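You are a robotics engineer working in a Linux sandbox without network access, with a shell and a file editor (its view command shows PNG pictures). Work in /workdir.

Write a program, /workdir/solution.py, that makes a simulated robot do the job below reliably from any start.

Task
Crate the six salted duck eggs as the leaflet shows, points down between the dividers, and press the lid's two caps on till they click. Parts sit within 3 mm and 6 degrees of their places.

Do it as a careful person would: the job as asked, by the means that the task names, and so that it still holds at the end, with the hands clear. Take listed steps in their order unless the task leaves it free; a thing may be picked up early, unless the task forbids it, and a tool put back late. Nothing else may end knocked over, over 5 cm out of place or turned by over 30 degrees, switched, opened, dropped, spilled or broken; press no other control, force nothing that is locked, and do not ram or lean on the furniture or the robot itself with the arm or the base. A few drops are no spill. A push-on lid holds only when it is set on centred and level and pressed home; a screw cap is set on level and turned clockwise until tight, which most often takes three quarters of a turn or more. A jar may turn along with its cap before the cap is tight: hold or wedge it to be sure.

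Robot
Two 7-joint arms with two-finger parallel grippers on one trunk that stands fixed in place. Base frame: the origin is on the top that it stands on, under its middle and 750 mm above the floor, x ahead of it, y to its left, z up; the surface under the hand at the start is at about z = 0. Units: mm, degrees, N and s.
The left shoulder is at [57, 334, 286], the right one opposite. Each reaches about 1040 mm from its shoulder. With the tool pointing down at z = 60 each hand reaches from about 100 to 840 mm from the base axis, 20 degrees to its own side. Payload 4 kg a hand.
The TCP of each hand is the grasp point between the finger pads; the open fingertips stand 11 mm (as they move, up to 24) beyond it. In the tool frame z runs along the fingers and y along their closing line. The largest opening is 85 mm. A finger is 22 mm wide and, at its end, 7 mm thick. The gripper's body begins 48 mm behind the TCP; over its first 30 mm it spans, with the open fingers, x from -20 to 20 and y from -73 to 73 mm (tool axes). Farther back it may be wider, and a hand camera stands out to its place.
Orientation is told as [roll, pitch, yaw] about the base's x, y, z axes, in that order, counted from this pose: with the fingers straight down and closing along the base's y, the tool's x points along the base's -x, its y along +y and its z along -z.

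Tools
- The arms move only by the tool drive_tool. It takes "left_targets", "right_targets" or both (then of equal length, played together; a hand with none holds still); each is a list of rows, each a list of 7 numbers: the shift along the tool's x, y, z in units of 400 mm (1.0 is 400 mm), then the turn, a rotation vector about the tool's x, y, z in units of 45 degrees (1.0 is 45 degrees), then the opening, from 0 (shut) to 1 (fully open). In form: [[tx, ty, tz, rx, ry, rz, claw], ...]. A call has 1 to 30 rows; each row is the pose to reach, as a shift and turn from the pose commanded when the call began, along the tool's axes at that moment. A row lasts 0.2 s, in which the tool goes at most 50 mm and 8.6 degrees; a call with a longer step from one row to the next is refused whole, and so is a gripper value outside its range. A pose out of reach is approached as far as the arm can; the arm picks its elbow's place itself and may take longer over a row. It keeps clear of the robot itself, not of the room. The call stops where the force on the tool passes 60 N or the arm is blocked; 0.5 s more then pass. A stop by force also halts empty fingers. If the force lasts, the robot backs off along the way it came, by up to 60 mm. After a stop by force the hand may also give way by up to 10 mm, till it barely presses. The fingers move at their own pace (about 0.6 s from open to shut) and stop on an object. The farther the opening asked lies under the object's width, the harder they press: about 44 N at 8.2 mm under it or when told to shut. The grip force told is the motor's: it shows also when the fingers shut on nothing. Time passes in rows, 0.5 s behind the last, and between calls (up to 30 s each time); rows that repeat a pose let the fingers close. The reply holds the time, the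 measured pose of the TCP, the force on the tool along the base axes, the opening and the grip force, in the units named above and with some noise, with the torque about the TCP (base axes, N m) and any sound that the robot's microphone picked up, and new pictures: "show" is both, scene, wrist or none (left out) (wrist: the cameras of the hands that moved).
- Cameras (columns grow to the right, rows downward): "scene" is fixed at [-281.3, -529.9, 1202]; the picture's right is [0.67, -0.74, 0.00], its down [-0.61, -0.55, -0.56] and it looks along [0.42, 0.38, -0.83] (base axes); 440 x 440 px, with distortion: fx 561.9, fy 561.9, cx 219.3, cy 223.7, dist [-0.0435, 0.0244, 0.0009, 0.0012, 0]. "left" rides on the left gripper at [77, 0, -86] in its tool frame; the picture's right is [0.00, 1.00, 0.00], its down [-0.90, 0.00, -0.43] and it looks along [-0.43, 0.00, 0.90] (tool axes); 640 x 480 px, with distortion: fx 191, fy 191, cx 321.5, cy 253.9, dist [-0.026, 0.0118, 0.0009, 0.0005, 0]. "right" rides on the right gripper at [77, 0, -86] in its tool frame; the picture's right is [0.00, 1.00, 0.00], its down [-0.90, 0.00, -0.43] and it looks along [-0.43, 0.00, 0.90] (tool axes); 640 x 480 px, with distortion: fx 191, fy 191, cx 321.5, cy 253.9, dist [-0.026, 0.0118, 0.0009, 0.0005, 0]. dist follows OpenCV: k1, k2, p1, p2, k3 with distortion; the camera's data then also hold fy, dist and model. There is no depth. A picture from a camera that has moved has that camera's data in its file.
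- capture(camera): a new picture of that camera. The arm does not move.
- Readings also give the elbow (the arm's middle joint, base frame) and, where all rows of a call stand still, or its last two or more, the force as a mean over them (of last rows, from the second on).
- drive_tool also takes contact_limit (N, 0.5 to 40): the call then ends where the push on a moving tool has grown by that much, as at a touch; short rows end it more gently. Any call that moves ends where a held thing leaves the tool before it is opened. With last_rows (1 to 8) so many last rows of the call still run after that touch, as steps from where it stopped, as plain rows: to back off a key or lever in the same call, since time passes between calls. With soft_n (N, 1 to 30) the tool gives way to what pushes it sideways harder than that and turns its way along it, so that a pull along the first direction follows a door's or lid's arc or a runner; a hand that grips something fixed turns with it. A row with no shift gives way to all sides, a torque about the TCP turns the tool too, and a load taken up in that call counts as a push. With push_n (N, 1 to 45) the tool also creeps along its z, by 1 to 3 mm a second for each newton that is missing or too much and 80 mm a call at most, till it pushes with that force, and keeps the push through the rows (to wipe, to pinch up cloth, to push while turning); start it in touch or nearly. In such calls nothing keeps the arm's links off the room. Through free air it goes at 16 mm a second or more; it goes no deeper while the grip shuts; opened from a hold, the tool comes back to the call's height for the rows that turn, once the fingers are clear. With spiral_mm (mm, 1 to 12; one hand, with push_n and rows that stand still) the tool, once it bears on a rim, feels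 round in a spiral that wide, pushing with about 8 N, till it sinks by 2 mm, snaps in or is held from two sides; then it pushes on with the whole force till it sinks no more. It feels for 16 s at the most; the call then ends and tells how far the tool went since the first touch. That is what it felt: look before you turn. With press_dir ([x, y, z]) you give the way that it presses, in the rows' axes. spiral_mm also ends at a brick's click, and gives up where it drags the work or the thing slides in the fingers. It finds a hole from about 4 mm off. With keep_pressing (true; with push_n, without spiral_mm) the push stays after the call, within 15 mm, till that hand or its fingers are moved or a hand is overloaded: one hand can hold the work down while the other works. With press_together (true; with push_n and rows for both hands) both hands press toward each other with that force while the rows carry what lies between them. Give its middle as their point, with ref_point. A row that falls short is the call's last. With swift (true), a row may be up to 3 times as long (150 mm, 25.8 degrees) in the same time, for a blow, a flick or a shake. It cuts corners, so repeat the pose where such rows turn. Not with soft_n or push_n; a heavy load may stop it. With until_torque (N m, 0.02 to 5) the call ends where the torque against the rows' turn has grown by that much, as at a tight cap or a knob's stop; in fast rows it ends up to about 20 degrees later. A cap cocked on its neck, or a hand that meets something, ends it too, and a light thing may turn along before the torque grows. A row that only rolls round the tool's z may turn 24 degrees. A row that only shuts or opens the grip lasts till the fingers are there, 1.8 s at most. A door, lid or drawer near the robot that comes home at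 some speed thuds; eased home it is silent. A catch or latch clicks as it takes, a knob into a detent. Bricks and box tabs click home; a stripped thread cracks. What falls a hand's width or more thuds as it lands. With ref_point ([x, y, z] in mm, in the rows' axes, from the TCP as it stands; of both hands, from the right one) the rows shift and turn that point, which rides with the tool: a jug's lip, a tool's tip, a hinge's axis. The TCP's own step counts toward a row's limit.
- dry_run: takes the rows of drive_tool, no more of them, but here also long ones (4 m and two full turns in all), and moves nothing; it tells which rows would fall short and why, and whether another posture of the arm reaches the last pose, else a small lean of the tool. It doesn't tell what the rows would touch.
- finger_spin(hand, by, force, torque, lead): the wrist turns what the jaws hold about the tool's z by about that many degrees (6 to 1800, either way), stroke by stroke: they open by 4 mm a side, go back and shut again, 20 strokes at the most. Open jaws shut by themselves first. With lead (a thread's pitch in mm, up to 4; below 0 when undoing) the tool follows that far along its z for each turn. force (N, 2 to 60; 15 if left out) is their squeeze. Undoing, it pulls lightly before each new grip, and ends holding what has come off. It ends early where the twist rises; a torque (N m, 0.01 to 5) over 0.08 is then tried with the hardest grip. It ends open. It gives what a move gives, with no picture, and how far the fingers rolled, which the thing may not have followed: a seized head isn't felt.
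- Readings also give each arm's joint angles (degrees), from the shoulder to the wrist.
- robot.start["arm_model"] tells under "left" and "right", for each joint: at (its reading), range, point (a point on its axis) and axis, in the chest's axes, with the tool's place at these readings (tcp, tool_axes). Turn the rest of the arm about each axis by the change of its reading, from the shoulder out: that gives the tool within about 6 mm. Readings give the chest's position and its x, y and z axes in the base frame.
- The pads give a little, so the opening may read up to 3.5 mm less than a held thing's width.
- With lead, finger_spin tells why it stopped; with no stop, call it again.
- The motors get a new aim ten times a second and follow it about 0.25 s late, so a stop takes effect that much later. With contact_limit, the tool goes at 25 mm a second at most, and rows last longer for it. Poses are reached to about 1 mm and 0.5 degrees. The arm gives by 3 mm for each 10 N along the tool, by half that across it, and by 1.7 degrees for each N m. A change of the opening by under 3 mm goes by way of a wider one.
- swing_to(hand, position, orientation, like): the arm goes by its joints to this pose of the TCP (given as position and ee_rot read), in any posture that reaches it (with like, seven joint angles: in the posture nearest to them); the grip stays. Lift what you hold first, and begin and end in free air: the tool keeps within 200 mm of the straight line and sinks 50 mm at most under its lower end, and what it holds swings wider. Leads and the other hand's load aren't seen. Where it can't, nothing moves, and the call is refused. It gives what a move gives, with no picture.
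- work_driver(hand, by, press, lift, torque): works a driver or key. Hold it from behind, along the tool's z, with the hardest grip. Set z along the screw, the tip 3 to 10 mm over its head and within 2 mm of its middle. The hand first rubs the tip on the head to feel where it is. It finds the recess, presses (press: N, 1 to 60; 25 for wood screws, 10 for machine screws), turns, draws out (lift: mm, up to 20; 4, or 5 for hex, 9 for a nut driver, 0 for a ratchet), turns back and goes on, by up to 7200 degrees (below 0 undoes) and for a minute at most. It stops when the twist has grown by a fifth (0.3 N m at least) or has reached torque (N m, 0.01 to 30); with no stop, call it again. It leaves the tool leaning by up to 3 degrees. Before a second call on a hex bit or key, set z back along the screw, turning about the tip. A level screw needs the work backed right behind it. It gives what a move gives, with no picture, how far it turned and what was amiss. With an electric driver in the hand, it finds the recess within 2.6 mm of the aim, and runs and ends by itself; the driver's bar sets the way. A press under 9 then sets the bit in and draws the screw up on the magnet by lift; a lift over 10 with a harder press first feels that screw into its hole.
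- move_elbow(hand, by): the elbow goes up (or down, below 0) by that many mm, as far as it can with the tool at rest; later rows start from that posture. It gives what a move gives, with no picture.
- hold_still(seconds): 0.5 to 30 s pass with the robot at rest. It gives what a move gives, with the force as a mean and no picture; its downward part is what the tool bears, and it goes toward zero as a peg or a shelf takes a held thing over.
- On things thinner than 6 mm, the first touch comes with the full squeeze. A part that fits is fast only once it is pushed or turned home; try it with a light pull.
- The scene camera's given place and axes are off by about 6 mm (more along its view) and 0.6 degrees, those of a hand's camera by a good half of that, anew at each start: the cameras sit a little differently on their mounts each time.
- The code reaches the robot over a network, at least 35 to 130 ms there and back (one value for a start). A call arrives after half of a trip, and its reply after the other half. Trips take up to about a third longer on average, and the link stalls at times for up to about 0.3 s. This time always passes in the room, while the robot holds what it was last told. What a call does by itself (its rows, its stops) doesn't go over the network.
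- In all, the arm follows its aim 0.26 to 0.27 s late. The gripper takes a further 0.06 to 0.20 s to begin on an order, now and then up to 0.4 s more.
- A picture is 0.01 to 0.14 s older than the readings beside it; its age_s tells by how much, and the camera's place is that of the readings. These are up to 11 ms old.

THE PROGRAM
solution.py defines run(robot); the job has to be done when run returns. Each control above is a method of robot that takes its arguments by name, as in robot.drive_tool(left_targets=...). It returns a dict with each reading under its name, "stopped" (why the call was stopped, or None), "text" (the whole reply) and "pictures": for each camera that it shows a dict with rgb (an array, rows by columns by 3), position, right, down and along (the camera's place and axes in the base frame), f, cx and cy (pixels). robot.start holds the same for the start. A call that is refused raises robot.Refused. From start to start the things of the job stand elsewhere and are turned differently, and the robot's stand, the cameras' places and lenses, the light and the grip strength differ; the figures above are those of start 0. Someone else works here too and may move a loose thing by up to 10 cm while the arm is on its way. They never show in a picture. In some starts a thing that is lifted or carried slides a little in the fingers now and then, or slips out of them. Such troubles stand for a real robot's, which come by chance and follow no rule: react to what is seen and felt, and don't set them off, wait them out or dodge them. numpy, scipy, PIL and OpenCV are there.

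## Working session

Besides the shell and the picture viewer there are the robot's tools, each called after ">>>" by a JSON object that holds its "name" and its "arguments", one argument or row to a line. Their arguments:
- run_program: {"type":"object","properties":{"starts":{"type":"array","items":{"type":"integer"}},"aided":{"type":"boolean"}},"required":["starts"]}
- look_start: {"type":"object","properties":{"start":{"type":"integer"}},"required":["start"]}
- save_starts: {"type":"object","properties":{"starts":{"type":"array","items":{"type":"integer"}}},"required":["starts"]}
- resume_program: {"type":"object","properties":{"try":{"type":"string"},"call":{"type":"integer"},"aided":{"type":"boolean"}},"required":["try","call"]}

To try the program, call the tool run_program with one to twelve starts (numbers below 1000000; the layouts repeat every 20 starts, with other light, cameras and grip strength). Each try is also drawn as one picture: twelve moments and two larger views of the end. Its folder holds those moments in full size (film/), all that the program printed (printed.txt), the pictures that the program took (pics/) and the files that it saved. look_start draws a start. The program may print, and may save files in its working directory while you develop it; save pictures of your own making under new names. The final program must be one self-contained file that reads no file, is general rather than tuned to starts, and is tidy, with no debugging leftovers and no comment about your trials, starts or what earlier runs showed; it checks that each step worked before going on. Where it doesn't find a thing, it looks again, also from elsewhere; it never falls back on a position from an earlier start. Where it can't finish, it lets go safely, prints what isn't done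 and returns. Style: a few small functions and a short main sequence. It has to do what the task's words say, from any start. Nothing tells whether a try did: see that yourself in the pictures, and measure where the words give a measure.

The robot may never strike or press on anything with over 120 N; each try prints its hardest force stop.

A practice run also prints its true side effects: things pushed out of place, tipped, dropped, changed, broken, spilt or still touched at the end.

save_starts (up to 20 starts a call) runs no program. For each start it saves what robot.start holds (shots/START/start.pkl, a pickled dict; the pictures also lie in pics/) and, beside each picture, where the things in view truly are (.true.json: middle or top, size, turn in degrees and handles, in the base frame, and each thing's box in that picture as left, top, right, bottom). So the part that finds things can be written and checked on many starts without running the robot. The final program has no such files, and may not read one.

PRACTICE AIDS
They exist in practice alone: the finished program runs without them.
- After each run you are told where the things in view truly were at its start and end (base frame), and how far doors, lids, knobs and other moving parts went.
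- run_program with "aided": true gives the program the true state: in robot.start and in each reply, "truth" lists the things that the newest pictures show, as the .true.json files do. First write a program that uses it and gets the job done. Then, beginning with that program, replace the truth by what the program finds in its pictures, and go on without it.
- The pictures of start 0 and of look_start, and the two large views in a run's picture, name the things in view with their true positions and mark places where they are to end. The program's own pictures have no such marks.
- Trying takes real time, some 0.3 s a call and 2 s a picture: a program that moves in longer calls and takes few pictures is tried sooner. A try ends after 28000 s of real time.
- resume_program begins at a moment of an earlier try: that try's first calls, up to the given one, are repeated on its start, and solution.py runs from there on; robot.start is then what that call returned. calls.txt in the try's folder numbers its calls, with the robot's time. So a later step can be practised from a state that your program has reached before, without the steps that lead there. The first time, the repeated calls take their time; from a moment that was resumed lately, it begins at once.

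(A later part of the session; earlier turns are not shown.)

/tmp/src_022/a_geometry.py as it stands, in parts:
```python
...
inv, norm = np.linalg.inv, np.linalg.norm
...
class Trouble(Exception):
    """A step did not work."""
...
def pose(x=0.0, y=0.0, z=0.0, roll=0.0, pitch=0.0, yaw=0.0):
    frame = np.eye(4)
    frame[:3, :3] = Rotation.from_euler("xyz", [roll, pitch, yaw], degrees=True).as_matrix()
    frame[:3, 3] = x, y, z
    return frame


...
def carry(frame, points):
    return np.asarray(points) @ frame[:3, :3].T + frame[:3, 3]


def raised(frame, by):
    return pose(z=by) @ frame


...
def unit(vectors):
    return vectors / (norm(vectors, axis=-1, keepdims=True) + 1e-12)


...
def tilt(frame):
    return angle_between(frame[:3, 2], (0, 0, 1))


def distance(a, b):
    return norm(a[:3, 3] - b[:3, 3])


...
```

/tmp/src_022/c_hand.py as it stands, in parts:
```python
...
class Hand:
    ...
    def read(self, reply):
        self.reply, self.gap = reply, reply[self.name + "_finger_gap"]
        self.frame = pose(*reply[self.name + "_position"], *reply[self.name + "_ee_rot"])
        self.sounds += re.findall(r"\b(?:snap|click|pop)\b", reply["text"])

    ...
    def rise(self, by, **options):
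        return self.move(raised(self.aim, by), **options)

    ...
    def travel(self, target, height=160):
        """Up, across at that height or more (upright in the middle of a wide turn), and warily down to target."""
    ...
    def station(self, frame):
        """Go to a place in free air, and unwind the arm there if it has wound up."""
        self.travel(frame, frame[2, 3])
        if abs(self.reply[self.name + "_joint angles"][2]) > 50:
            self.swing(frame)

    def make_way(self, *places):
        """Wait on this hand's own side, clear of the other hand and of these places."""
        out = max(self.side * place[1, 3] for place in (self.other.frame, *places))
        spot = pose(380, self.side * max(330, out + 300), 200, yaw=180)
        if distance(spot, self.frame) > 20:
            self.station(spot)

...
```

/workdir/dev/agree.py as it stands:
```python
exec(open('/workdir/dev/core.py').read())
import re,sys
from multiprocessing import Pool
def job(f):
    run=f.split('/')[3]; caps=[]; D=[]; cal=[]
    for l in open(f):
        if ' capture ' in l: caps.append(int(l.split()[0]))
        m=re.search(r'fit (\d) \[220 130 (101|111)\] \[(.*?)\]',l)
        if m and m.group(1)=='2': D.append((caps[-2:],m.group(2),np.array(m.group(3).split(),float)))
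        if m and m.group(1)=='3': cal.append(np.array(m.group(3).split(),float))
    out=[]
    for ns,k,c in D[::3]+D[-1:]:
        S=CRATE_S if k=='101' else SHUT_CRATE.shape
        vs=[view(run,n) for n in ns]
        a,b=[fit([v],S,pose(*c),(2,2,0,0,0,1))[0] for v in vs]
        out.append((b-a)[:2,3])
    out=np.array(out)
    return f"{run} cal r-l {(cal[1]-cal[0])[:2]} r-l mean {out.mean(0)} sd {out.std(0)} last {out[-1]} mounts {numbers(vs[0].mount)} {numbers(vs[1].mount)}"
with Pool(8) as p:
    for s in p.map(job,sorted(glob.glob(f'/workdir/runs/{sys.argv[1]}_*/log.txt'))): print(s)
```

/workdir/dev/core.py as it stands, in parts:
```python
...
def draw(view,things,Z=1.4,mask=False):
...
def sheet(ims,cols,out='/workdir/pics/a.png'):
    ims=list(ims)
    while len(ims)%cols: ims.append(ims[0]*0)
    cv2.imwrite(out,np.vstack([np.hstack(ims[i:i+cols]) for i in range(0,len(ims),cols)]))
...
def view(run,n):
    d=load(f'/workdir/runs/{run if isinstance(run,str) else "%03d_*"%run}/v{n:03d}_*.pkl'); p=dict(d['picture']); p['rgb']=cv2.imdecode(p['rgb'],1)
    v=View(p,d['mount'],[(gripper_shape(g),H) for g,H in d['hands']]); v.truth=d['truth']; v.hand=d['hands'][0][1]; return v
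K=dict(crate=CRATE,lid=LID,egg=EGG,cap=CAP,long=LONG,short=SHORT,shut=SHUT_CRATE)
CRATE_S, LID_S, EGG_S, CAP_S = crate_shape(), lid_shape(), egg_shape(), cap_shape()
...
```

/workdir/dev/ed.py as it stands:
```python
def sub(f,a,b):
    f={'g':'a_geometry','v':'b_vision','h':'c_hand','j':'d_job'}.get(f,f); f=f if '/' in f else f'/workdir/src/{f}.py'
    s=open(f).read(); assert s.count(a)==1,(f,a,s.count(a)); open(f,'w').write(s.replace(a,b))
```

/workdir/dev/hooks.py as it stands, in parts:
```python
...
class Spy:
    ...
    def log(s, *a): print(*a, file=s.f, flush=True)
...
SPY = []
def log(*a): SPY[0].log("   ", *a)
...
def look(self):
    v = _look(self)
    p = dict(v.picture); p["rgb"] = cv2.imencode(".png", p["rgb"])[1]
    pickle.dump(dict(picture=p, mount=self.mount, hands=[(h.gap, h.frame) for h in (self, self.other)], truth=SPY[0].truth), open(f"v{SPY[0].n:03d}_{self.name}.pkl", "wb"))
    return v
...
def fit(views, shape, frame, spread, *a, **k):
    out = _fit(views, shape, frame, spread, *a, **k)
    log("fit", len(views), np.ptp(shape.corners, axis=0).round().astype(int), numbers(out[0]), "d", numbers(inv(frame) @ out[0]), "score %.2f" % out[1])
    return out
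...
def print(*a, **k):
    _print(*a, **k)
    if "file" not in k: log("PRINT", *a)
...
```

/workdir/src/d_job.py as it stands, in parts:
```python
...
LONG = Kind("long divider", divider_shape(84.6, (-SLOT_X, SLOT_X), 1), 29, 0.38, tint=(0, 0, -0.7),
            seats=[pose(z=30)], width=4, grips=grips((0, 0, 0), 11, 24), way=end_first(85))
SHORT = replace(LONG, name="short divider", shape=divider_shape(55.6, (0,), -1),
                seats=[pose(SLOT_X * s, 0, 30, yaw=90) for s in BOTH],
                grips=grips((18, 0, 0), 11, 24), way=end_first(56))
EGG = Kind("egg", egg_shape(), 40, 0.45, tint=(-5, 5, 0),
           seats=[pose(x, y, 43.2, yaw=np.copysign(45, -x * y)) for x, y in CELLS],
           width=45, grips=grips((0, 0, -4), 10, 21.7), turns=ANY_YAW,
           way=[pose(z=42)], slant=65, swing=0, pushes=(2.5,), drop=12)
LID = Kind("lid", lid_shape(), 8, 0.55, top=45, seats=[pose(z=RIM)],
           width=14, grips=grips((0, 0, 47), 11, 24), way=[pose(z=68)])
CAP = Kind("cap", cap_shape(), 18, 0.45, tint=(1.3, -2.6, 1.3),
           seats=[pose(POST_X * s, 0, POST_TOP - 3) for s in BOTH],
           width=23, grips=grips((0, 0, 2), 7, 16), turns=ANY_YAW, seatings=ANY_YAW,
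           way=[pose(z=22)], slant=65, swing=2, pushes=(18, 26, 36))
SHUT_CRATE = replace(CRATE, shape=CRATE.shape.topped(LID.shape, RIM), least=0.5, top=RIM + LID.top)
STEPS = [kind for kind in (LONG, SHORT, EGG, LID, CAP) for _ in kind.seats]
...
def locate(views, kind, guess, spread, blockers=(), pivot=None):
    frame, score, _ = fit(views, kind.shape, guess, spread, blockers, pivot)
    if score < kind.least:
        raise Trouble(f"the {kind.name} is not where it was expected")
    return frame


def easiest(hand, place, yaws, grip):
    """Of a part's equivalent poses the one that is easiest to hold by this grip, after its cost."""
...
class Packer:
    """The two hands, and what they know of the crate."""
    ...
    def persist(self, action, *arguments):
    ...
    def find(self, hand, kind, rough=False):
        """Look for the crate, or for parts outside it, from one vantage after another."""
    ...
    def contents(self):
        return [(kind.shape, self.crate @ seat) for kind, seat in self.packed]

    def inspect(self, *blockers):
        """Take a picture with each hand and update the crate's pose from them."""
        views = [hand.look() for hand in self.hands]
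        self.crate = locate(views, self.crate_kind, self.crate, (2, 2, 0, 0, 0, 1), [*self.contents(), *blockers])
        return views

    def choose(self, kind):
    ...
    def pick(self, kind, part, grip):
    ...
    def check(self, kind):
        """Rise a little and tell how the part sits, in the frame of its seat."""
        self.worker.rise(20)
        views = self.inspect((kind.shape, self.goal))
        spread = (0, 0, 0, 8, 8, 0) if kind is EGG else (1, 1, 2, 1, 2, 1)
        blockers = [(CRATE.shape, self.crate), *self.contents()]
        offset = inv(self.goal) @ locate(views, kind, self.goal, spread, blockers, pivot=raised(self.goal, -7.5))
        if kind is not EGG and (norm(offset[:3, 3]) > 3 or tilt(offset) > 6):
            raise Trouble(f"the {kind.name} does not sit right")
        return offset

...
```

```bash
cd /workdir && sed -i "s/v.truth=d\['truth'\];/v.truth=d['truth']; v.mount=d['mount'];/" dev/core.py && sed -i 's/Pool(8)/Pool(2)/' dev/agree.py && sed -i 's/^def job(f):/np.set_printoptions(precision=1)\ndef job(f):/' dev/agree.py && time OMP_NUM_THREADS=1 python3 dev/agree.py '02[023]'
```

```text
020_start10 cal r-l [ 0.  -0.3] r-l mean [-0.  -0.3] sd [0.4 0.3] last [ 0.5 -0.3] mounts [-3.3  0.3 13.3 -0.1  0.3  0.2] [-0.7  3.  -0.8 -0.1  0.1  0. ]
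020_start13 cal r-l [0.3 0. ] r-l mean [-0.3  0.5] sd [1.9 0.3] last [-0.7  0.5] mounts [-1.8  0.8 -5.5  0.2 -0.1 -0.2] [-0.2  0.6 -0.9 -0.   0.3  0.2]
020_start14 cal r-l [-0.2 -0.1] r-l mean [0.6 0. ] sd [2.3 0.5] last [0.2 0.9] mounts [-1.3  3.1  0.5 -0.4 -0.1 -0. ] [ 3.  -0.2 -8.1 -0.1 -0.1 -0.1]
020_start3 cal r-l [-0.1  0.1] r-l mean [ 0.9 -0.1] sd [2.1 1.4] last [ 0.5 -0.3] mounts [ 1.2  4.1  7.6 -0.1 -0.  -0.1] [-0.3  1.   2.6 -0.1 -0.1 -0.1]
020_start5 cal r-l [0.3 0. ] r-l mean [-0.  -0.1] sd [0.3 0.4] last [ 0.2 -0. ] mounts [ 1.6 -0.2 -2.  -0.1  0.1 -0.1] [ 2.8 -0.9  3.4  0.   0.   0.2]
020_start6 cal r-l [0.1 0. ] r-l mean [0.4 0.4] sd [0.3 0.5] last [0.5 0.2] mounts [ 0.3 -1.3 -4.2 -0.2  0.1  0.1] [-2.3 -0.1  1.2 -0.1 -0.1 -0.1]
022_start0 cal r-l [ 0.1 -0.3] r-l mean [-0.6 -0.3] sd [1.9 0.4] last [-0.4 -0.2] mounts [ 1.2 -0.8  1.5 -0.1  0.1  0.1] [-1.9 -1.8 -0.   0.2  0.  -0. ]
022_start10 cal r-l [-0.1 -0.3] r-l mean [-0.1 -0.4] sd [0.3 0.3] last [ 0.2 -0.5] mounts [-3.3  0.4 13.3 -0.1  0.3  0.2] [-0.9  2.7 -0.9 -0.1  0.1  0.2]
022_start12 cal r-l [0.3 0. ] r-l mean [-0.2 -0.4] sd [0.6 0.3] last [ 0.6 -0.2] mounts [ 1.7 -2.4 -0.6  0.1  0.3  0.2] [-0.5 -0.5 -7.5 -0.4  0.2  0.3]
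022_start13 cal r-l [0. 0.] r-l mean [0.4 0.2] sd [0.4 0.2] last [0.2 0.4] mounts [-1.4  0.5 -5.6  0.1 -0.2 -0.1] [-0.3  0.8 -0.9 -0.   0.3  0.2]
022_start17 cal r-l [-0.5  0. ] r-l mean [-0.1  0.7] sd [2.5 1.2] last [0.4 1. ] mounts [ 1.3  1.7 -1.1  0.3  0.3  0. ] [ 0.4  0.6  3.   0.2 -0.1 -0.1]
022_start8 cal r-l [ 0.  -0.3] r-l mean [-0.3 -0.3] sd [0.1 0.6] last [-0.4  0.6] mounts [2.7 2.6 5.8 0.3 0.1 0. ] [-1.5 -2.8  2.1 -0.3 -0.  -0.1]
023_start0 cal r-l [ 0.  -0.3] r-l mean [ 0.5 -0.3] sd [1.9 0.4] last [-1.3 -0.5] mounts [ 1.  -0.5  1.6  0.   0.1  0.1] [-2.2 -1.9 -0.3  0.2  0.2 -0.1]
023_start11 cal r-l [-0.2 -0.1] r-l mean [0.8 0.4] sd [2.9 0.4] last [-0.2  0.1] mounts [ 0.7 -0.4 -0.7 -0.   0.1  0.2] [ 0.8 -0.6  3.1 -0.   0.1 -0.1]
023_start12 cal r-l [0.2 0.1] r-l mean [-0.1 -0.5] sd [0.8 0.5] last [ 1.1 -0.8] mounts [ 1.5 -2.1 -0.4  0.2  0.3  0.2] [-0.4 -0.2 -7.5 -0.4  0.2  0.1]
023_start17 cal r-l [0. 0.] r-l mean [0.8 0.1] sd [0.7 1.1] last [ 1.  -2.3] mounts [ 1.4  1.3 -1.1  0.2  0.2  0.2] [ 0.2  0.3  3.2  0.1 -0.  -0. ]
real	0m18.318s
user	0m31.445s
sys	0m0.396s
```

```bash
cd /workdir && cat > dev/t8.py <<'E'
exec(open('/workdir/dev/core.py').read())
import re,sys
from multiprocessing import Pool
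def cases(pat):
    D=[]
    for f in sorted(glob.glob(f'/workdir/runs/{pat}_*/log.txt')):
        caps=[]; done=[]; seat=None
        for l in open(f):
            if '=====' in l and seat is not None: done.append(seat); seat=None
            if ' capture ' in l: caps.append(int(l.split()[0]))
            if 'fit 2 [220 130 101]' in l: c=pose(*np.array(re.findall(r'\[(.*?)\]',l)[1].split(),float))
            if 'fit 2 [45 45 62]' in l: e=pose(*np.array(re.findall(r'\[(.*?)\]',l)[1].split(),float))
            if 'RESULT egg' in l and 'true' in l:
                seat=min(EGG.seats,key=lambda s:distance(c@s,e))
                D.append((f.split('/')[3],caps[-2:],c,seat,list(done),int(l.split()[-1])))
    return D
def job(d):
    run,ns,crate,seat,done,t=d
    vs=[view(run,n) for n in ns]; goal=crate@seat
    bl=[(k.shape,crate@s) for k in (LONG,SHORT) for s in k.seats]+[(EGG_S,crate@s) for s in done]
    def m(vs,piv=-7.5,sp=(0,0,0,8,8,0)): return tilt(fit(vs,EGG_S,goal,sp,[(CRATE_S,crate)]+bl,raised(goal,piv))[0])
    near=min(vs,key=lambda v:distance(v.hand,goal))
    row=[t,m(vs),m(vs,-10),m(vs,-10,(0,0,.5,8,8,0)),m([near],-10)]
    for v in vs: fit([v],CRATE_S,crate,(0,)*6,bl+[(EGG_S,goal)],camera_spread=(.4,.4,.4,.1,.1,.1))
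    row+=[m(vs,-10),m(vs,-10,(0,0,.5,8,8,0)),m([near],-10)]
    return row
if __name__=='__main__':
    D=cases(sys.argv[1])
    with Pool(2) as p: out=np.array(p.map(job,D))
    s=out[:,0]<=7; e=(out[:,1:]-out[:,:1])
    print(len(out),s.sum()); print('mean',e[s].mean(0)); print('sd',e[s].std(0)); print('min',e[s].min(0)); print('max',e[s].max(0)); print('big',e[~s].mean(0))
    for d,r in zip(D,out):
        if abs(r[2]-r[0])>1.7 or abs(r[5]-r[0])>1.7: print(d[0],d[1],r.round(1))
E
time OMP_NUM_THREADS=1 python3 dev/t8.py '02[023]'
```

```text
168 147
mean [0.57 0.14 0.26 0.37 0.05 0.12 0.11]
sd [0.93 0.82 0.93 1.02 0.59 0.67 0.66]
min [-2.34 -2.45 -2.32 -2.15 -1.39 -1.39 -1.92]
max [3.11 2.73 2.83 4.68 1.87 2.27 2.14]
big [ 2.24  0.25  0.33 -0.06  0.41  0.23  0.28]
020_start13 [199, 200] [1.  3.2 2.8 3.2 1.9 2.6 2.1 1.8]
020_start13 [339, 340] [1.  3.7 3.  3.  1.6 1.6 1.5 1.7]
020_start14 [296, 297] [0.  1.8 1.7 1.8 2.3 1.5 2.  1.8]
020_start6 [287, 288] [0.  2.4 2.1 1.5 1.2 1.5 1.2 0.7]
022_start12 [220, 221] [2.  4.2 3.5 4.3 4.4 3.9 4.3 4.1]
022_start17 [217, 218] [2.  5.1 4.2 3.8 2.7 2.8 1.8 2.7]
022_start17 [230, 231] [4.  1.7 1.6 1.7 2.4 3.2 4.  3. ]
022_start17 [346, 347] [ 7.  10.1  8.8  8.4 10.3  6.8  6.7  7.3]
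022_start17 [372, 373] [3.  0.9 0.5 0.8 1.9 2.8 2.8 2.1]
023_start17 [154, 155] [1.  2.5 3.7 1.6 5.7 0.3 0.4 1. ]
023_start17 [218, 219] [8.  7.  6.  6.3 4.3 7.5 7.7 7.3]
023_start17 [256, 257] [12.  17.  14.5 14.1 12.  12.6 12.6 12.9]
023_start17 [359, 360] [3.  1.3 1.1 2.8 4.2 1.8 1.9 1.1]
real	0m45.218s
user	1m15.717s
sys	0m1.631s
```

```bash
cd /workdir && cat > dev/t9.py <<'E'
exec(open('/workdir/dev/core.py').read())
import re,sys
from multiprocessing import Pool
D=[]
for f in sorted(glob.glob(f'/workdir/runs/{sys.argv[1]}_*/log.txt')):
    caps=[]
    for l in open(f):
        if ' capture ' in l: caps.append(int(l.split()[0]))
        if 'fit 2 [220 130 111]' in l: D.append((f.split('/')[3],caps[-2:],pose(*np.array(re.findall(r'\[(.*?)\]',l)[1].split(),float))))
def job(d):
    run,ns,c=d
    bl=[(k.shape,c@s) for k in (LONG,SHORT,EGG) for s in k.seats]
    rng=np.random.default_rng(ns[0]); g=c@pose(*rng.normal(size=2)*2,yaw=rng.normal()*.7)
    row=[]
    for S,z in ((SHUT_CRATE.shape,0),(LID_S,41)):
        vs=[view(run,n) for n in ns]
        f,s,_=fit(vs,S,raised(g,z),(2,2,0,0,0,1),bl)
        ss=[fit([v],S,f,(0,)*6,bl,camera_spread=(.4,.4,.4,.1,.1,.1))[1] for v in vs]
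        err=max(norm((carry(f,(x,0,-z))-carry(c,(x,0,0)))) for x in (-98,98))
        vs=[view(run,n) for n in ns]
        w=c@pose(*unit(rng.normal(size=2))*rng.uniform(15,60),yaw=rng.normal()*3)
        f2,s2,_=fit(vs,S,raised(w,z),(2,2,0,0,0,1),[(a,w@inv(c)@b) for a,b in bl])
        row+=[err,s,min(ss),max(ss),s2 if distance(f2,f)>3 else 0]
    return row
with Pool(2) as p: out=np.array(p.map(job,D))
print(len(out)); print(np.percentile(out,[0,5,50,95,100],axis=0))
E
time OMP_NUM_THREADS=1 python3 dev/t9.py '02[023]'
```

```text
62
[[0.03 0.44 0.44 0.6  0.11 0.05 0.44 0.52 0.59 0.11]
 [0.04 0.46 0.53 0.6  0.13 0.08 0.47 0.55 0.6  0.14]
 [0.09 0.64 0.63 0.69 0.19 0.19 0.63 0.63 0.68 0.22]
 [0.15 0.73 0.75 0.78 0.43 0.42 0.72 0.73 0.78 0.41]
 [0.26 0.75 0.75 0.81 0.52 0.83 0.74 0.76 0.81 0.5 ]]
real	0m36.947s
user	1m3.991s
sys	0m0.812s
```

```bash
cd /workdir && cat > /tmp/e.py <<'E'
exec(open('/workdir/dev/ed.py').read())
sub('j','''        """Take a picture with each hand and update the crate's pose from them."""
        views = [hand.look() for hand in self.hands]
        self.crate = locate(views, self.crate_kind, self.crate, (2, 2, 0, 0, 0, 1), [*self.contents(), *blockers])
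        return views
''','''        """Take a picture with each hand, update the crate's pose from both, and align each of them with it."""
        views, shape, blockers = [hand.look() for hand in self.hands], self.crate_kind.shape, [*self.contents(), *blockers]
        crate = fit(views, shape, self.crate, (2, 2, 0, 0, 0, 1), blockers)[0]
        for view in views:
            fit([view], shape, crate, (0,) * 6, blockers, camera_spread=(0.4, 0.4, 0.4, 0.1, 0.1, 0.1))
        self.crate = locate(views, self.crate_kind, crate, (0,) * 6, blockers)
        return views
''')
sub('j','least=0.5, top','least=0.45, top')
sub('j','raised(self.goal, -7.5)','raised(self.goal, -10)')
E
python3 /tmp/e.py && cat > dev/x_drop.py <<'E'


def run(robot):
    p = Packer(robot); rng = np.random.default_rng(int(robot.start["left_position"][0] * 10))
    for hand in p.hands: p.persist(hand.get_ready)
    for hand in p.hands: p.persist(p.calibrate, hand)
    for kind in (EGG, LONG, SHORT, CAP, LID):
        scout = p.left if kind is EGG else p.right
        parts = p.find(scout, kind)
        for part, seat in zip(parts, kind.seats):
            try:
                p.worker, p.seat = scout, seat
                _, turned, grip = min(((*easiest(scout, part, kind.turns, g), g) for g in kind.grips), key=lambda o: o[0] + tilt(o[2]) / 20)
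                p.pick(kind, turned, grip); hand = scout
                p.seat = inv(p.crate) @ easiest(hand, p.goal, kind.seatings, inv(hand.load))[1]
                hover = raised(p.goal @ kind.way[0] @ inv(hand.load), 5); hand.other.make_way(hover)
                class R:
                    def drive_tool(s, **kw):
                        rows = kw[hand.name + "_targets"]; k = int(rng.integers(2, max(3, min(12, len(rows) - 2)))); rows = rows[:k + 3]
                        for r in rows[k:]: r[6] = (kind.width + 12) / 85
                        robot.drive_tool(**{hand.name + "_targets": rows}); raise Trouble("dropped at row %d" % k)
                hand.robot = R()
                hand.travel(hover, 190 if kind is LID else 175)
            except Trouble as t:
                scout.robot = robot; scout.read(robot.hold_still(seconds=2)); scout.aim = scout.frame; scout.opening = kind.width + 12
                scout.look(); log("DROP", kind.name, t)
                if scout.frame[2, 3] < 150: scout.rise(80)
    for hand in p.hands:
        for x, y, pitch in ((300, 0, -12), (370, 0, 0), (250, -110, -10), (300, 110, -8)):
            vantage = pose(x, hand.side * (y + 290), 230, pitch=pitch, yaw=180)
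            hand.other.make_way(vantage); hand.station(vantage); hand.look()
    p.right.make_way(); robot.capture(camera="scene")
    for t in SPY[0].truth: log("END", t["name"], t["centre"], t["tilt"], t["yaw"])
E
dev/B dev/x_drop.py
```

```text
(no output)
```

>>> {"name": "run_program", "arguments": {
  "starts": [0,12,5],
  "aided": true
}}

```text
start 0: the program ran to its end; ended at 333 s after 177 calls; force stops 0; side effects: asin egg0 was dropped, not set down; asin egg4 was dropped, not set down; asin egg2 was dropped, not set down; asin egg3 was dropped, not set down; asin egg5 was dropped, not set down; picture: runs/024_start0/film.png
truly, at the start (base frame, mm): egg crate middle [281.0, 41.0, 51.0], turned -94.0 degrees; salted duck egg middle [225.0, 384.0, 40.0], turned -94.0 degrees; salted duck egg middle [219.0, 284.0, 40.0], turned -94.0 degrees; salted duck egg middle [310.0, 378.0, 40.0], turned -94.0 degrees; salted duck egg middle [303.0, 279.0, 40.0], turned -94.0 degrees; salted duck egg middle [395.0, 373.0, 40.0], turned -94.0 degrees; salted duck egg middle [388.0, 273.0, 40.0], turned -94.0 degrees; long divider middle [255.0, -205.0, 29.0], turned -90.0 degrees; short divider middle [200.0, -179.0, 29.0], turned 0.0 degrees; short divider middle [200.0, -311.0, 29.0], turned 0.0 degrees; slatted lid middle [400.0, -245.0, 43.0], turned -90.0 degrees; post cap middle [250.0, -330.0, 18.0], turned -90.0 degrees; post cap middle [295.0, -355.0, 18.0], turned -90.0 degrees; egg crate leaflet middle [596.0, 59.0, 133.0], turned -90.0 degrees; egg board middle [322.0, 328.0, 15.0], turned -94.0 degrees; crate parts board middle [330.0, -245.0, 15.0], turned -90.0 degrees
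truly, at the end (base frame, mm): egg crate middle [281.0, 40.0, 51.0], turned -94.0 degrees; salted duck egg middle [214.0, 330.0, 30.0], turned -59.0 degrees; salted duck egg middle [218.0, 284.0, 40.0], turned -92.0 degrees; salted duck egg middle [341.0, 335.0, 31.0], turned 2.0 degrees; salted duck egg middle [359.0, 184.0, 22.0], turned 72.0 degrees; salted duck egg middle [297.0, 180.0, 22.0], turned -67.0 degrees; salted duck egg middle [-34.0, 135.0, 22.0], turned -115.0 degrees; long divider middle [289.0, -196.0, 10.0], turned -91.0 degrees; short divider middle [228.0, -85.0, 8.0], turned 86.0 degrees; short divider middle [229.0, -136.0, 20.0], turned -81.0 degrees; slatted lid middle [340.0, -115.0, 62.0], turned -101.0 degrees; post cap middle [293.0, -308.0, 18.0], turned -113.0 degrees; egg board middle [322.0, 327.0, 15.0], turned -94.0 degrees; crate parts board middle [331.0, -245.0, 15.0], turned -90.0 degrees; egg crate leaflet middle [596.0, 59.0, 133.0], turned -90.0 degrees; folded yellow t-shirt middle [192.0, -680.0, 31.0], turned -89.0 degrees

start 12: the program ran to its end; ended at 310 s after 154 calls; force stops 0; side effects: none; picture: runs/024_start12/film.png
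truly, at the start (base frame, mm): egg crate middle [273.0, -49.0, 51.0], turned 21.0 degrees; salted duck egg middle [276.0, 271.0, 40.0], turned -89.0 degrees; salted duck egg middle [278.0, 171.0, 40.0], turned -89.0 degrees; salted duck egg middle [361.0, 273.0, 40.0], turned -89.0 degrees; salted duck egg middle [363.0, 173.0, 40.0], turned -89.0 degrees; salted duck egg middle [446.0, 274.0, 40.0], turned -89.0 degrees; salted duck egg middle [448.0, 174.0, 40.0], turned -89.0 degrees; long divider middle [298.0, -321.0, 29.0], turned -90.0 degrees; short divider middle [243.0, -295.0, 29.0], turned 0.0 degrees; short divider middle [243.0, -427.0, 29.0], turned 0.0 degrees; slatted lid middle [443.0, -361.0, 43.0], turned -90.0 degrees; post cap middle [293.0, -446.0, 18.0], turned -90.0 degrees; post cap middle [338.0, -471.0, 18.0], turned -90.0 degrees; crate parts board middle [373.0, -361.0, 15.0], turned -90.0 degrees; egg board middle [377.0, 223.0, 15.0], turned -89.0 degrees; egg crate leaflet middle [646.0, -41.0, 133.0], turned -90.0 degrees
truly, at the end (base frame, mm): egg crate middle [273.0, -49.0, 51.0], turned 21.0 degrees; salted duck egg middle [276.0, 272.0, 40.0], turned -89.0 degrees; salted duck egg middle [278.0, 171.0, 40.0], turned -89.0 degrees; salted duck egg middle [298.0, 231.0, 30.0], turned 7.0 degrees; salted duck egg middle [389.0, 80.0, 22.0], turned 171.0 degrees; salted duck egg middle [446.0, 275.0, 40.0], turned -89.0 degrees; salted duck egg middle [448.0, 175.0, 40.0], turned -89.0 degrees; long divider middle [275.0, -256.0, 17.0], turned -91.0 degrees; short divider middle [284.0, -149.0, 2.0], turned -83.0 degrees; short divider middle [201.0, -267.0, 8.0], turned -180.0 degrees; slatted lid middle [360.0, -207.0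, 60.0], turned -26.0 degrees; post cap middle [370.0, -327.0, 18.0], turned -121.0 degrees; post cap middle [309.0, -401.0, 18.0], turned -61.0 degrees; crate parts board middle [373.0, -361.0, 15.0], turned -90.0 degrees; egg board middle [377.0, 223.0, 15.0], turned -89.0 degrees; egg crate leaflet middle [646.0, -41.0, 133.0], turned -90.0 degrees

start 5: the program ran to its end; ended at 367 s after 184 calls; force stops 0; side effects: asin egg3 was dropped, not set down; asin egg1 was dropped, not set down; asin egg5 was dropped, not set down; picture: runs/024_start5/film.png
truly, at the start (base frame, mm): egg crate middle [291.0, 125.0, 51.0], turned -73.0 degrees; salted duck egg middle [230.0, 465.0, 40.0], turned -90.0 degrees; salted duck egg middle [230.0, 365.0, 40.0], turned -90.0 degrees; salted duck egg middle [315.0, 465.0, 40.0], turned -90.0 degrees; salted duck egg middle [315.0, 365.0, 40.0], turned -90.0 degrees; salted duck egg middle [400.0, 465.0, 40.0], turned -90.0 degrees; salted duck egg middle [400.0, 365.0, 40.0], turned -90.0 degrees; long divider middle [243.0, -123.0, 29.0], turned -89.0 degrees; short divider middle [188.0, -97.0, 29.0], turned 1.0 degrees; short divider middle [190.0, -229.0, 29.0], turned 1.0 degrees; slatted lid middle [389.0, -160.0, 43.0], turned -89.0 degrees; post cap middle [240.0, -248.0, 18.0], turned -89.0 degrees; post cap middle [299.0, -278.0, 18.0], turned -156.0 degrees; crate parts board middle [319.0, -161.0, 15.0], turned -89.0 degrees; egg crate leaflet middle [595.0, 159.0, 133.0], turned -90.0 degrees; egg board middle [330.0, 415.0, 15.0], turned -90.0 degrees
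truly, at the end (base frame, mm): egg crate middle [291.0, 123.0, 51.0], turned -73.0 degrees; salted duck egg middle [231.0, 408.0, 33.0], turned -120.0 degrees; salted duck egg middle [499.0, 348.0, 39.0], turned -57.0 degrees; salted duck egg middle [283.0, 147.0, 38.0], turned 169.0 degrees; salted duck egg middle [274.0, 283.0, 23.0], turned -31.0 degrees; salted duck egg middle [381.0, 322.0, 31.0], turned -174.0 degrees; salted duck egg middle [192.0, 241.0, 22.0], turned -143.0 degrees; long divider middle [281.0, 60.0, 48.0], turned -65.0 degrees; short divider middle [219.0, -72.0, 16.0], turned 17.0 degrees; short divider middle [190.0, -228.0, 29.0], turned 1.0 degrees; slatted lid middle [333.0, -8.0, 81.0], turned -85.0 degrees; post cap middle [243.0, -238.0, 18.0], turned -105.0 degrees; post cap middle [299.0, -278.0, 18.0], turned -156.0 degrees; egg board middle [329.0, 417.0, 15.0], turned -90.0 degrees; crate parts board middle [319.0, -161.0, 15.0], turned -89.0 degrees; egg crate leaflet middle [598.0, 159.0, 133.0], turned -91.0 degrees
```

```bash
cd /workdir && for s in 0 12 5; do grep -E "DROP|END" runs/024_start$s/log.txt | grep -v -E "board|leaflet|shirt" | sed 's/salted duck //; s/^ *//; s/\.0//g' | tr '\n' ';'; echo; done; python3 - <<'E'
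exec(open('/workdir/dev/core.py').read())
ims=[]
for s in (0,12,5):
    fs=sorted(glob.glob(f'/workdir/runs/024_start{s}/v*.pkl'))[-8:]
    for f in (fs[0],fs[4]):
        v=view(f'024_start{s}',int(f.split('/v')[-1][:3])); ims.append(draw(v,[],Z=1.2)[0:480])
sheet(ims,2)
E
```

```text
DROP egg dropped at row 11;DROP egg dropped at row 4;DROP egg dropped at row 7;DROP egg dropped at row 7;DROP egg dropped at row 3;DROP egg the fingers met something by the egg;DROP long divider dropped at row 3;DROP short divider dropped at row 7;DROP short divider dropped at row 9;DROP cap dropped at row 5;DROP cap dropped at row 2;DROP lid dropped at row 5;END egg crate [281, 40, 51] 0 -94;END egg [214, 330, 30] 76 -59;END egg [218, 284, 40] 2 -92;END egg [341, 335, 31] 91 2;END egg [359, 184, 22] 76 72;END egg [297, 180, 22] 76 -67;END egg [-34, 135, 22] 76 -115;END long divider [289, -196, 10] 90 -91;END short divider [228, -85, 8] 71 86;END short divider [229, -136, 20] 93 -81;END slatted lid [340, -115, 62] 9 -101;END post cap [189, -261, 19] 90 92;END post cap [293, -308, 18] 0 -113;
DROP egg dropped at row 4;DROP egg dropped at row 4;DROP egg the fingers met something by the egg;DROP egg the fingers met something by the egg;DROP long divider dropped at row 3;DROP short divider dropped at row 11;DROP short divider dropped at row 7;DROP cap dropped at row 10;DROP cap dropped at row 5;DROP lid dropped at row 9;END egg crate [273, -49, 51] 0 21;END egg [276, 272, 40] 3 -89;END egg [278, 171, 40] 0 -89;END egg [298, 231, 30] 76 7;END egg [389, 80, 22] 76 171;END egg [446, 275, 40] 0 -89;END egg [448, 175, 40] 0 -89;END long divider [275, -256, 17] 111 -91;END short divider [284, -149, 2] 90 -83;END short divider [201, -267, 8] 102 -180;END slatted lid [360, -207, 60] 8 -26;END post cap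 [370, -327, 18] 180 -121;END post cap [309, -401, 18] 0 -61;
DROP egg dropped at row 3;DROP egg dropped at row 11;DROP egg dropped at row 6;DROP egg dropped at row 9;DROP egg dropped at row 8;DROP egg dropped at row 10;DROP long divider dropped at row 8;DROP short divider dropped at row 2;DROP short divider dropped at row 4;DROP cap dropped at row 3;DROP cap the fingers met something by the cap;DROP lid dropped at row 6;END egg crate [291, 123, 51] 0 -73;END egg [231, 408, 33] 48 -120;END egg [499, 348, 39] 64 -57;END egg [283, 147, 38] 56 169;END egg [274, 283, 23] 91 -31;END egg [381, 322, 31] 91 -174;END egg [192, 241, 22] 91 -143;END long divider [281, 60, 48] 59 -65;END short divider [219, -72, 16] 70 17;END short divider [190, -228, 29] 0 1;END slatted lid [333, -8, 81] 22 -85;END post cap [243, -238, 18] 0 -105;END post cap [299, -278, 18] 0 -156;
```

View /workdir/pics/a.png

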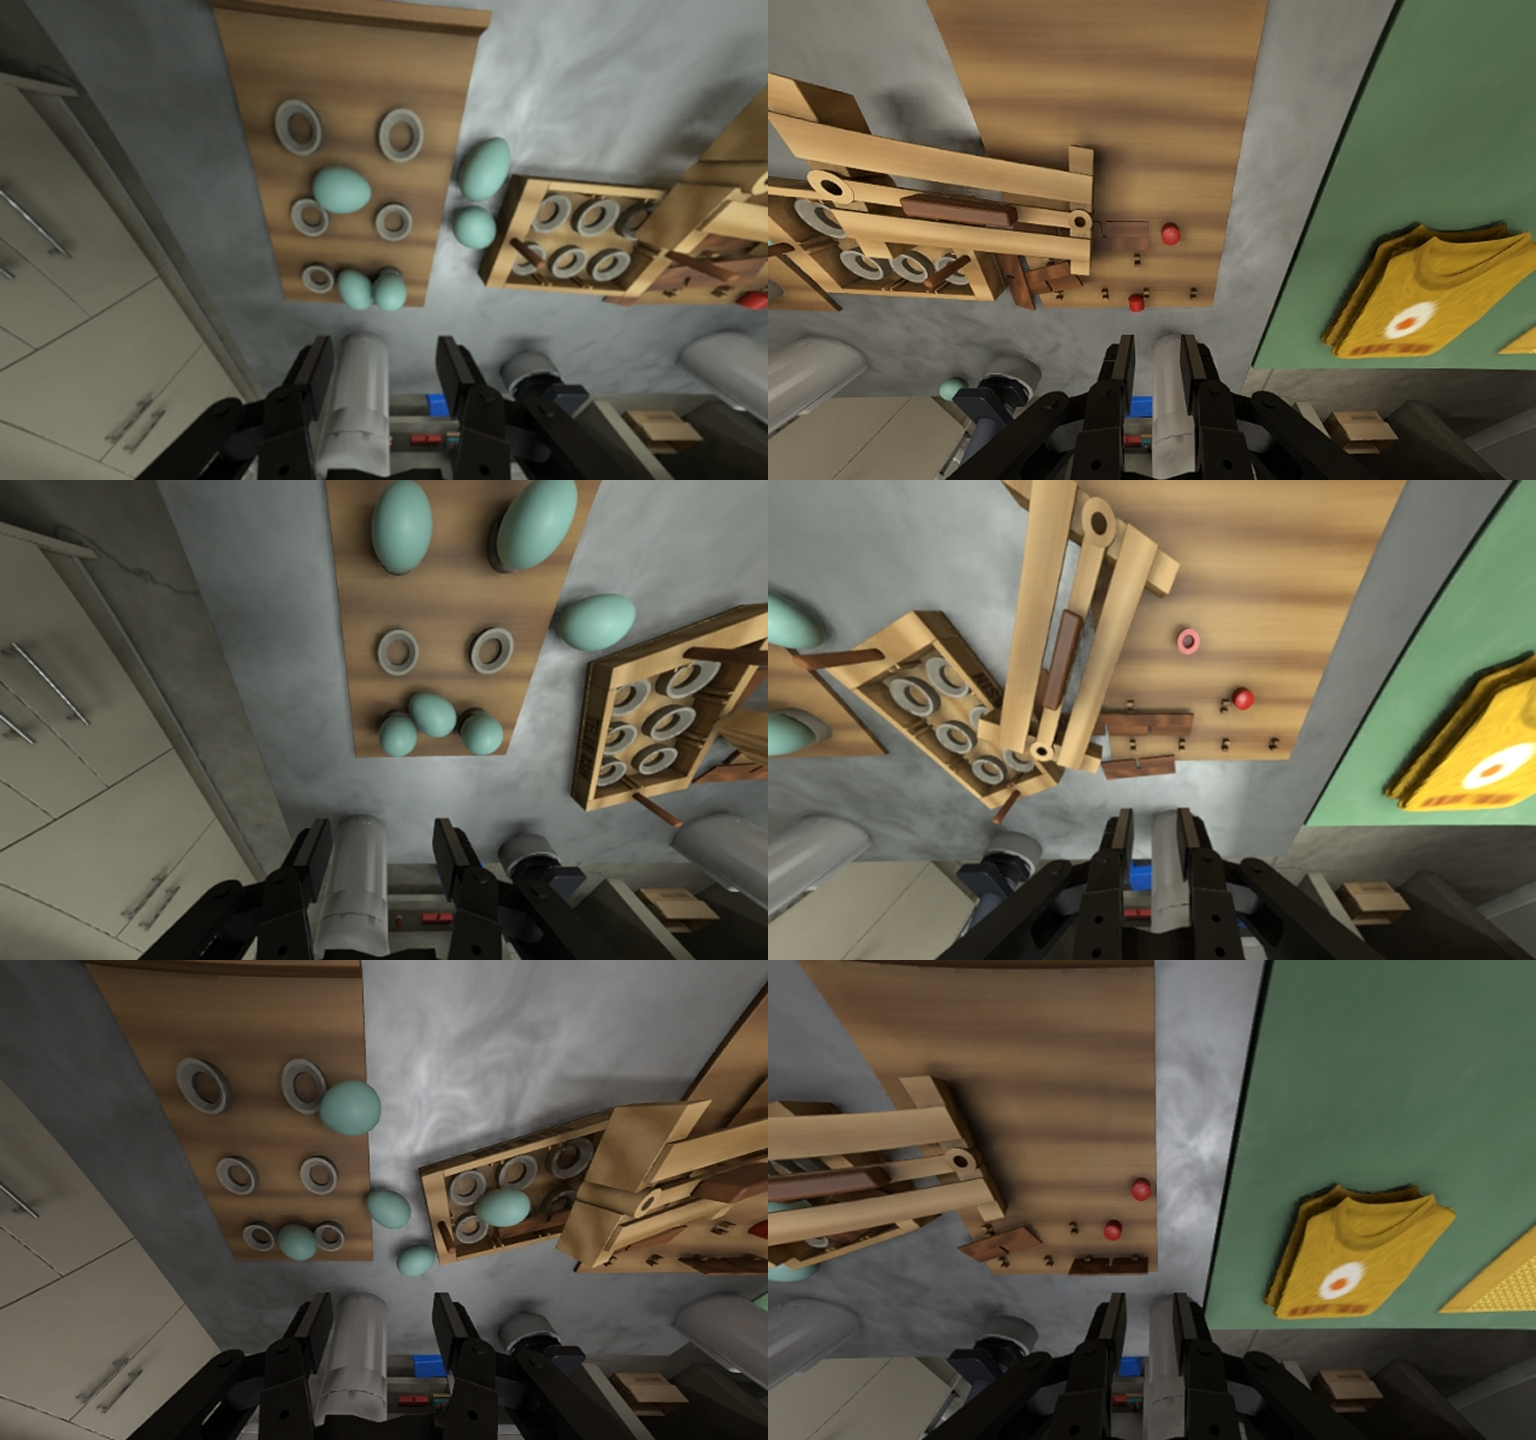

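```bash
cd /workdir && sed -i 's/^    log("fit", len(views)/    if not (len(views) == 1 and "camera_spread" in k): log("fit", len(views)/' dev/hooks.py && dev/B
```

```text
(no output)
```

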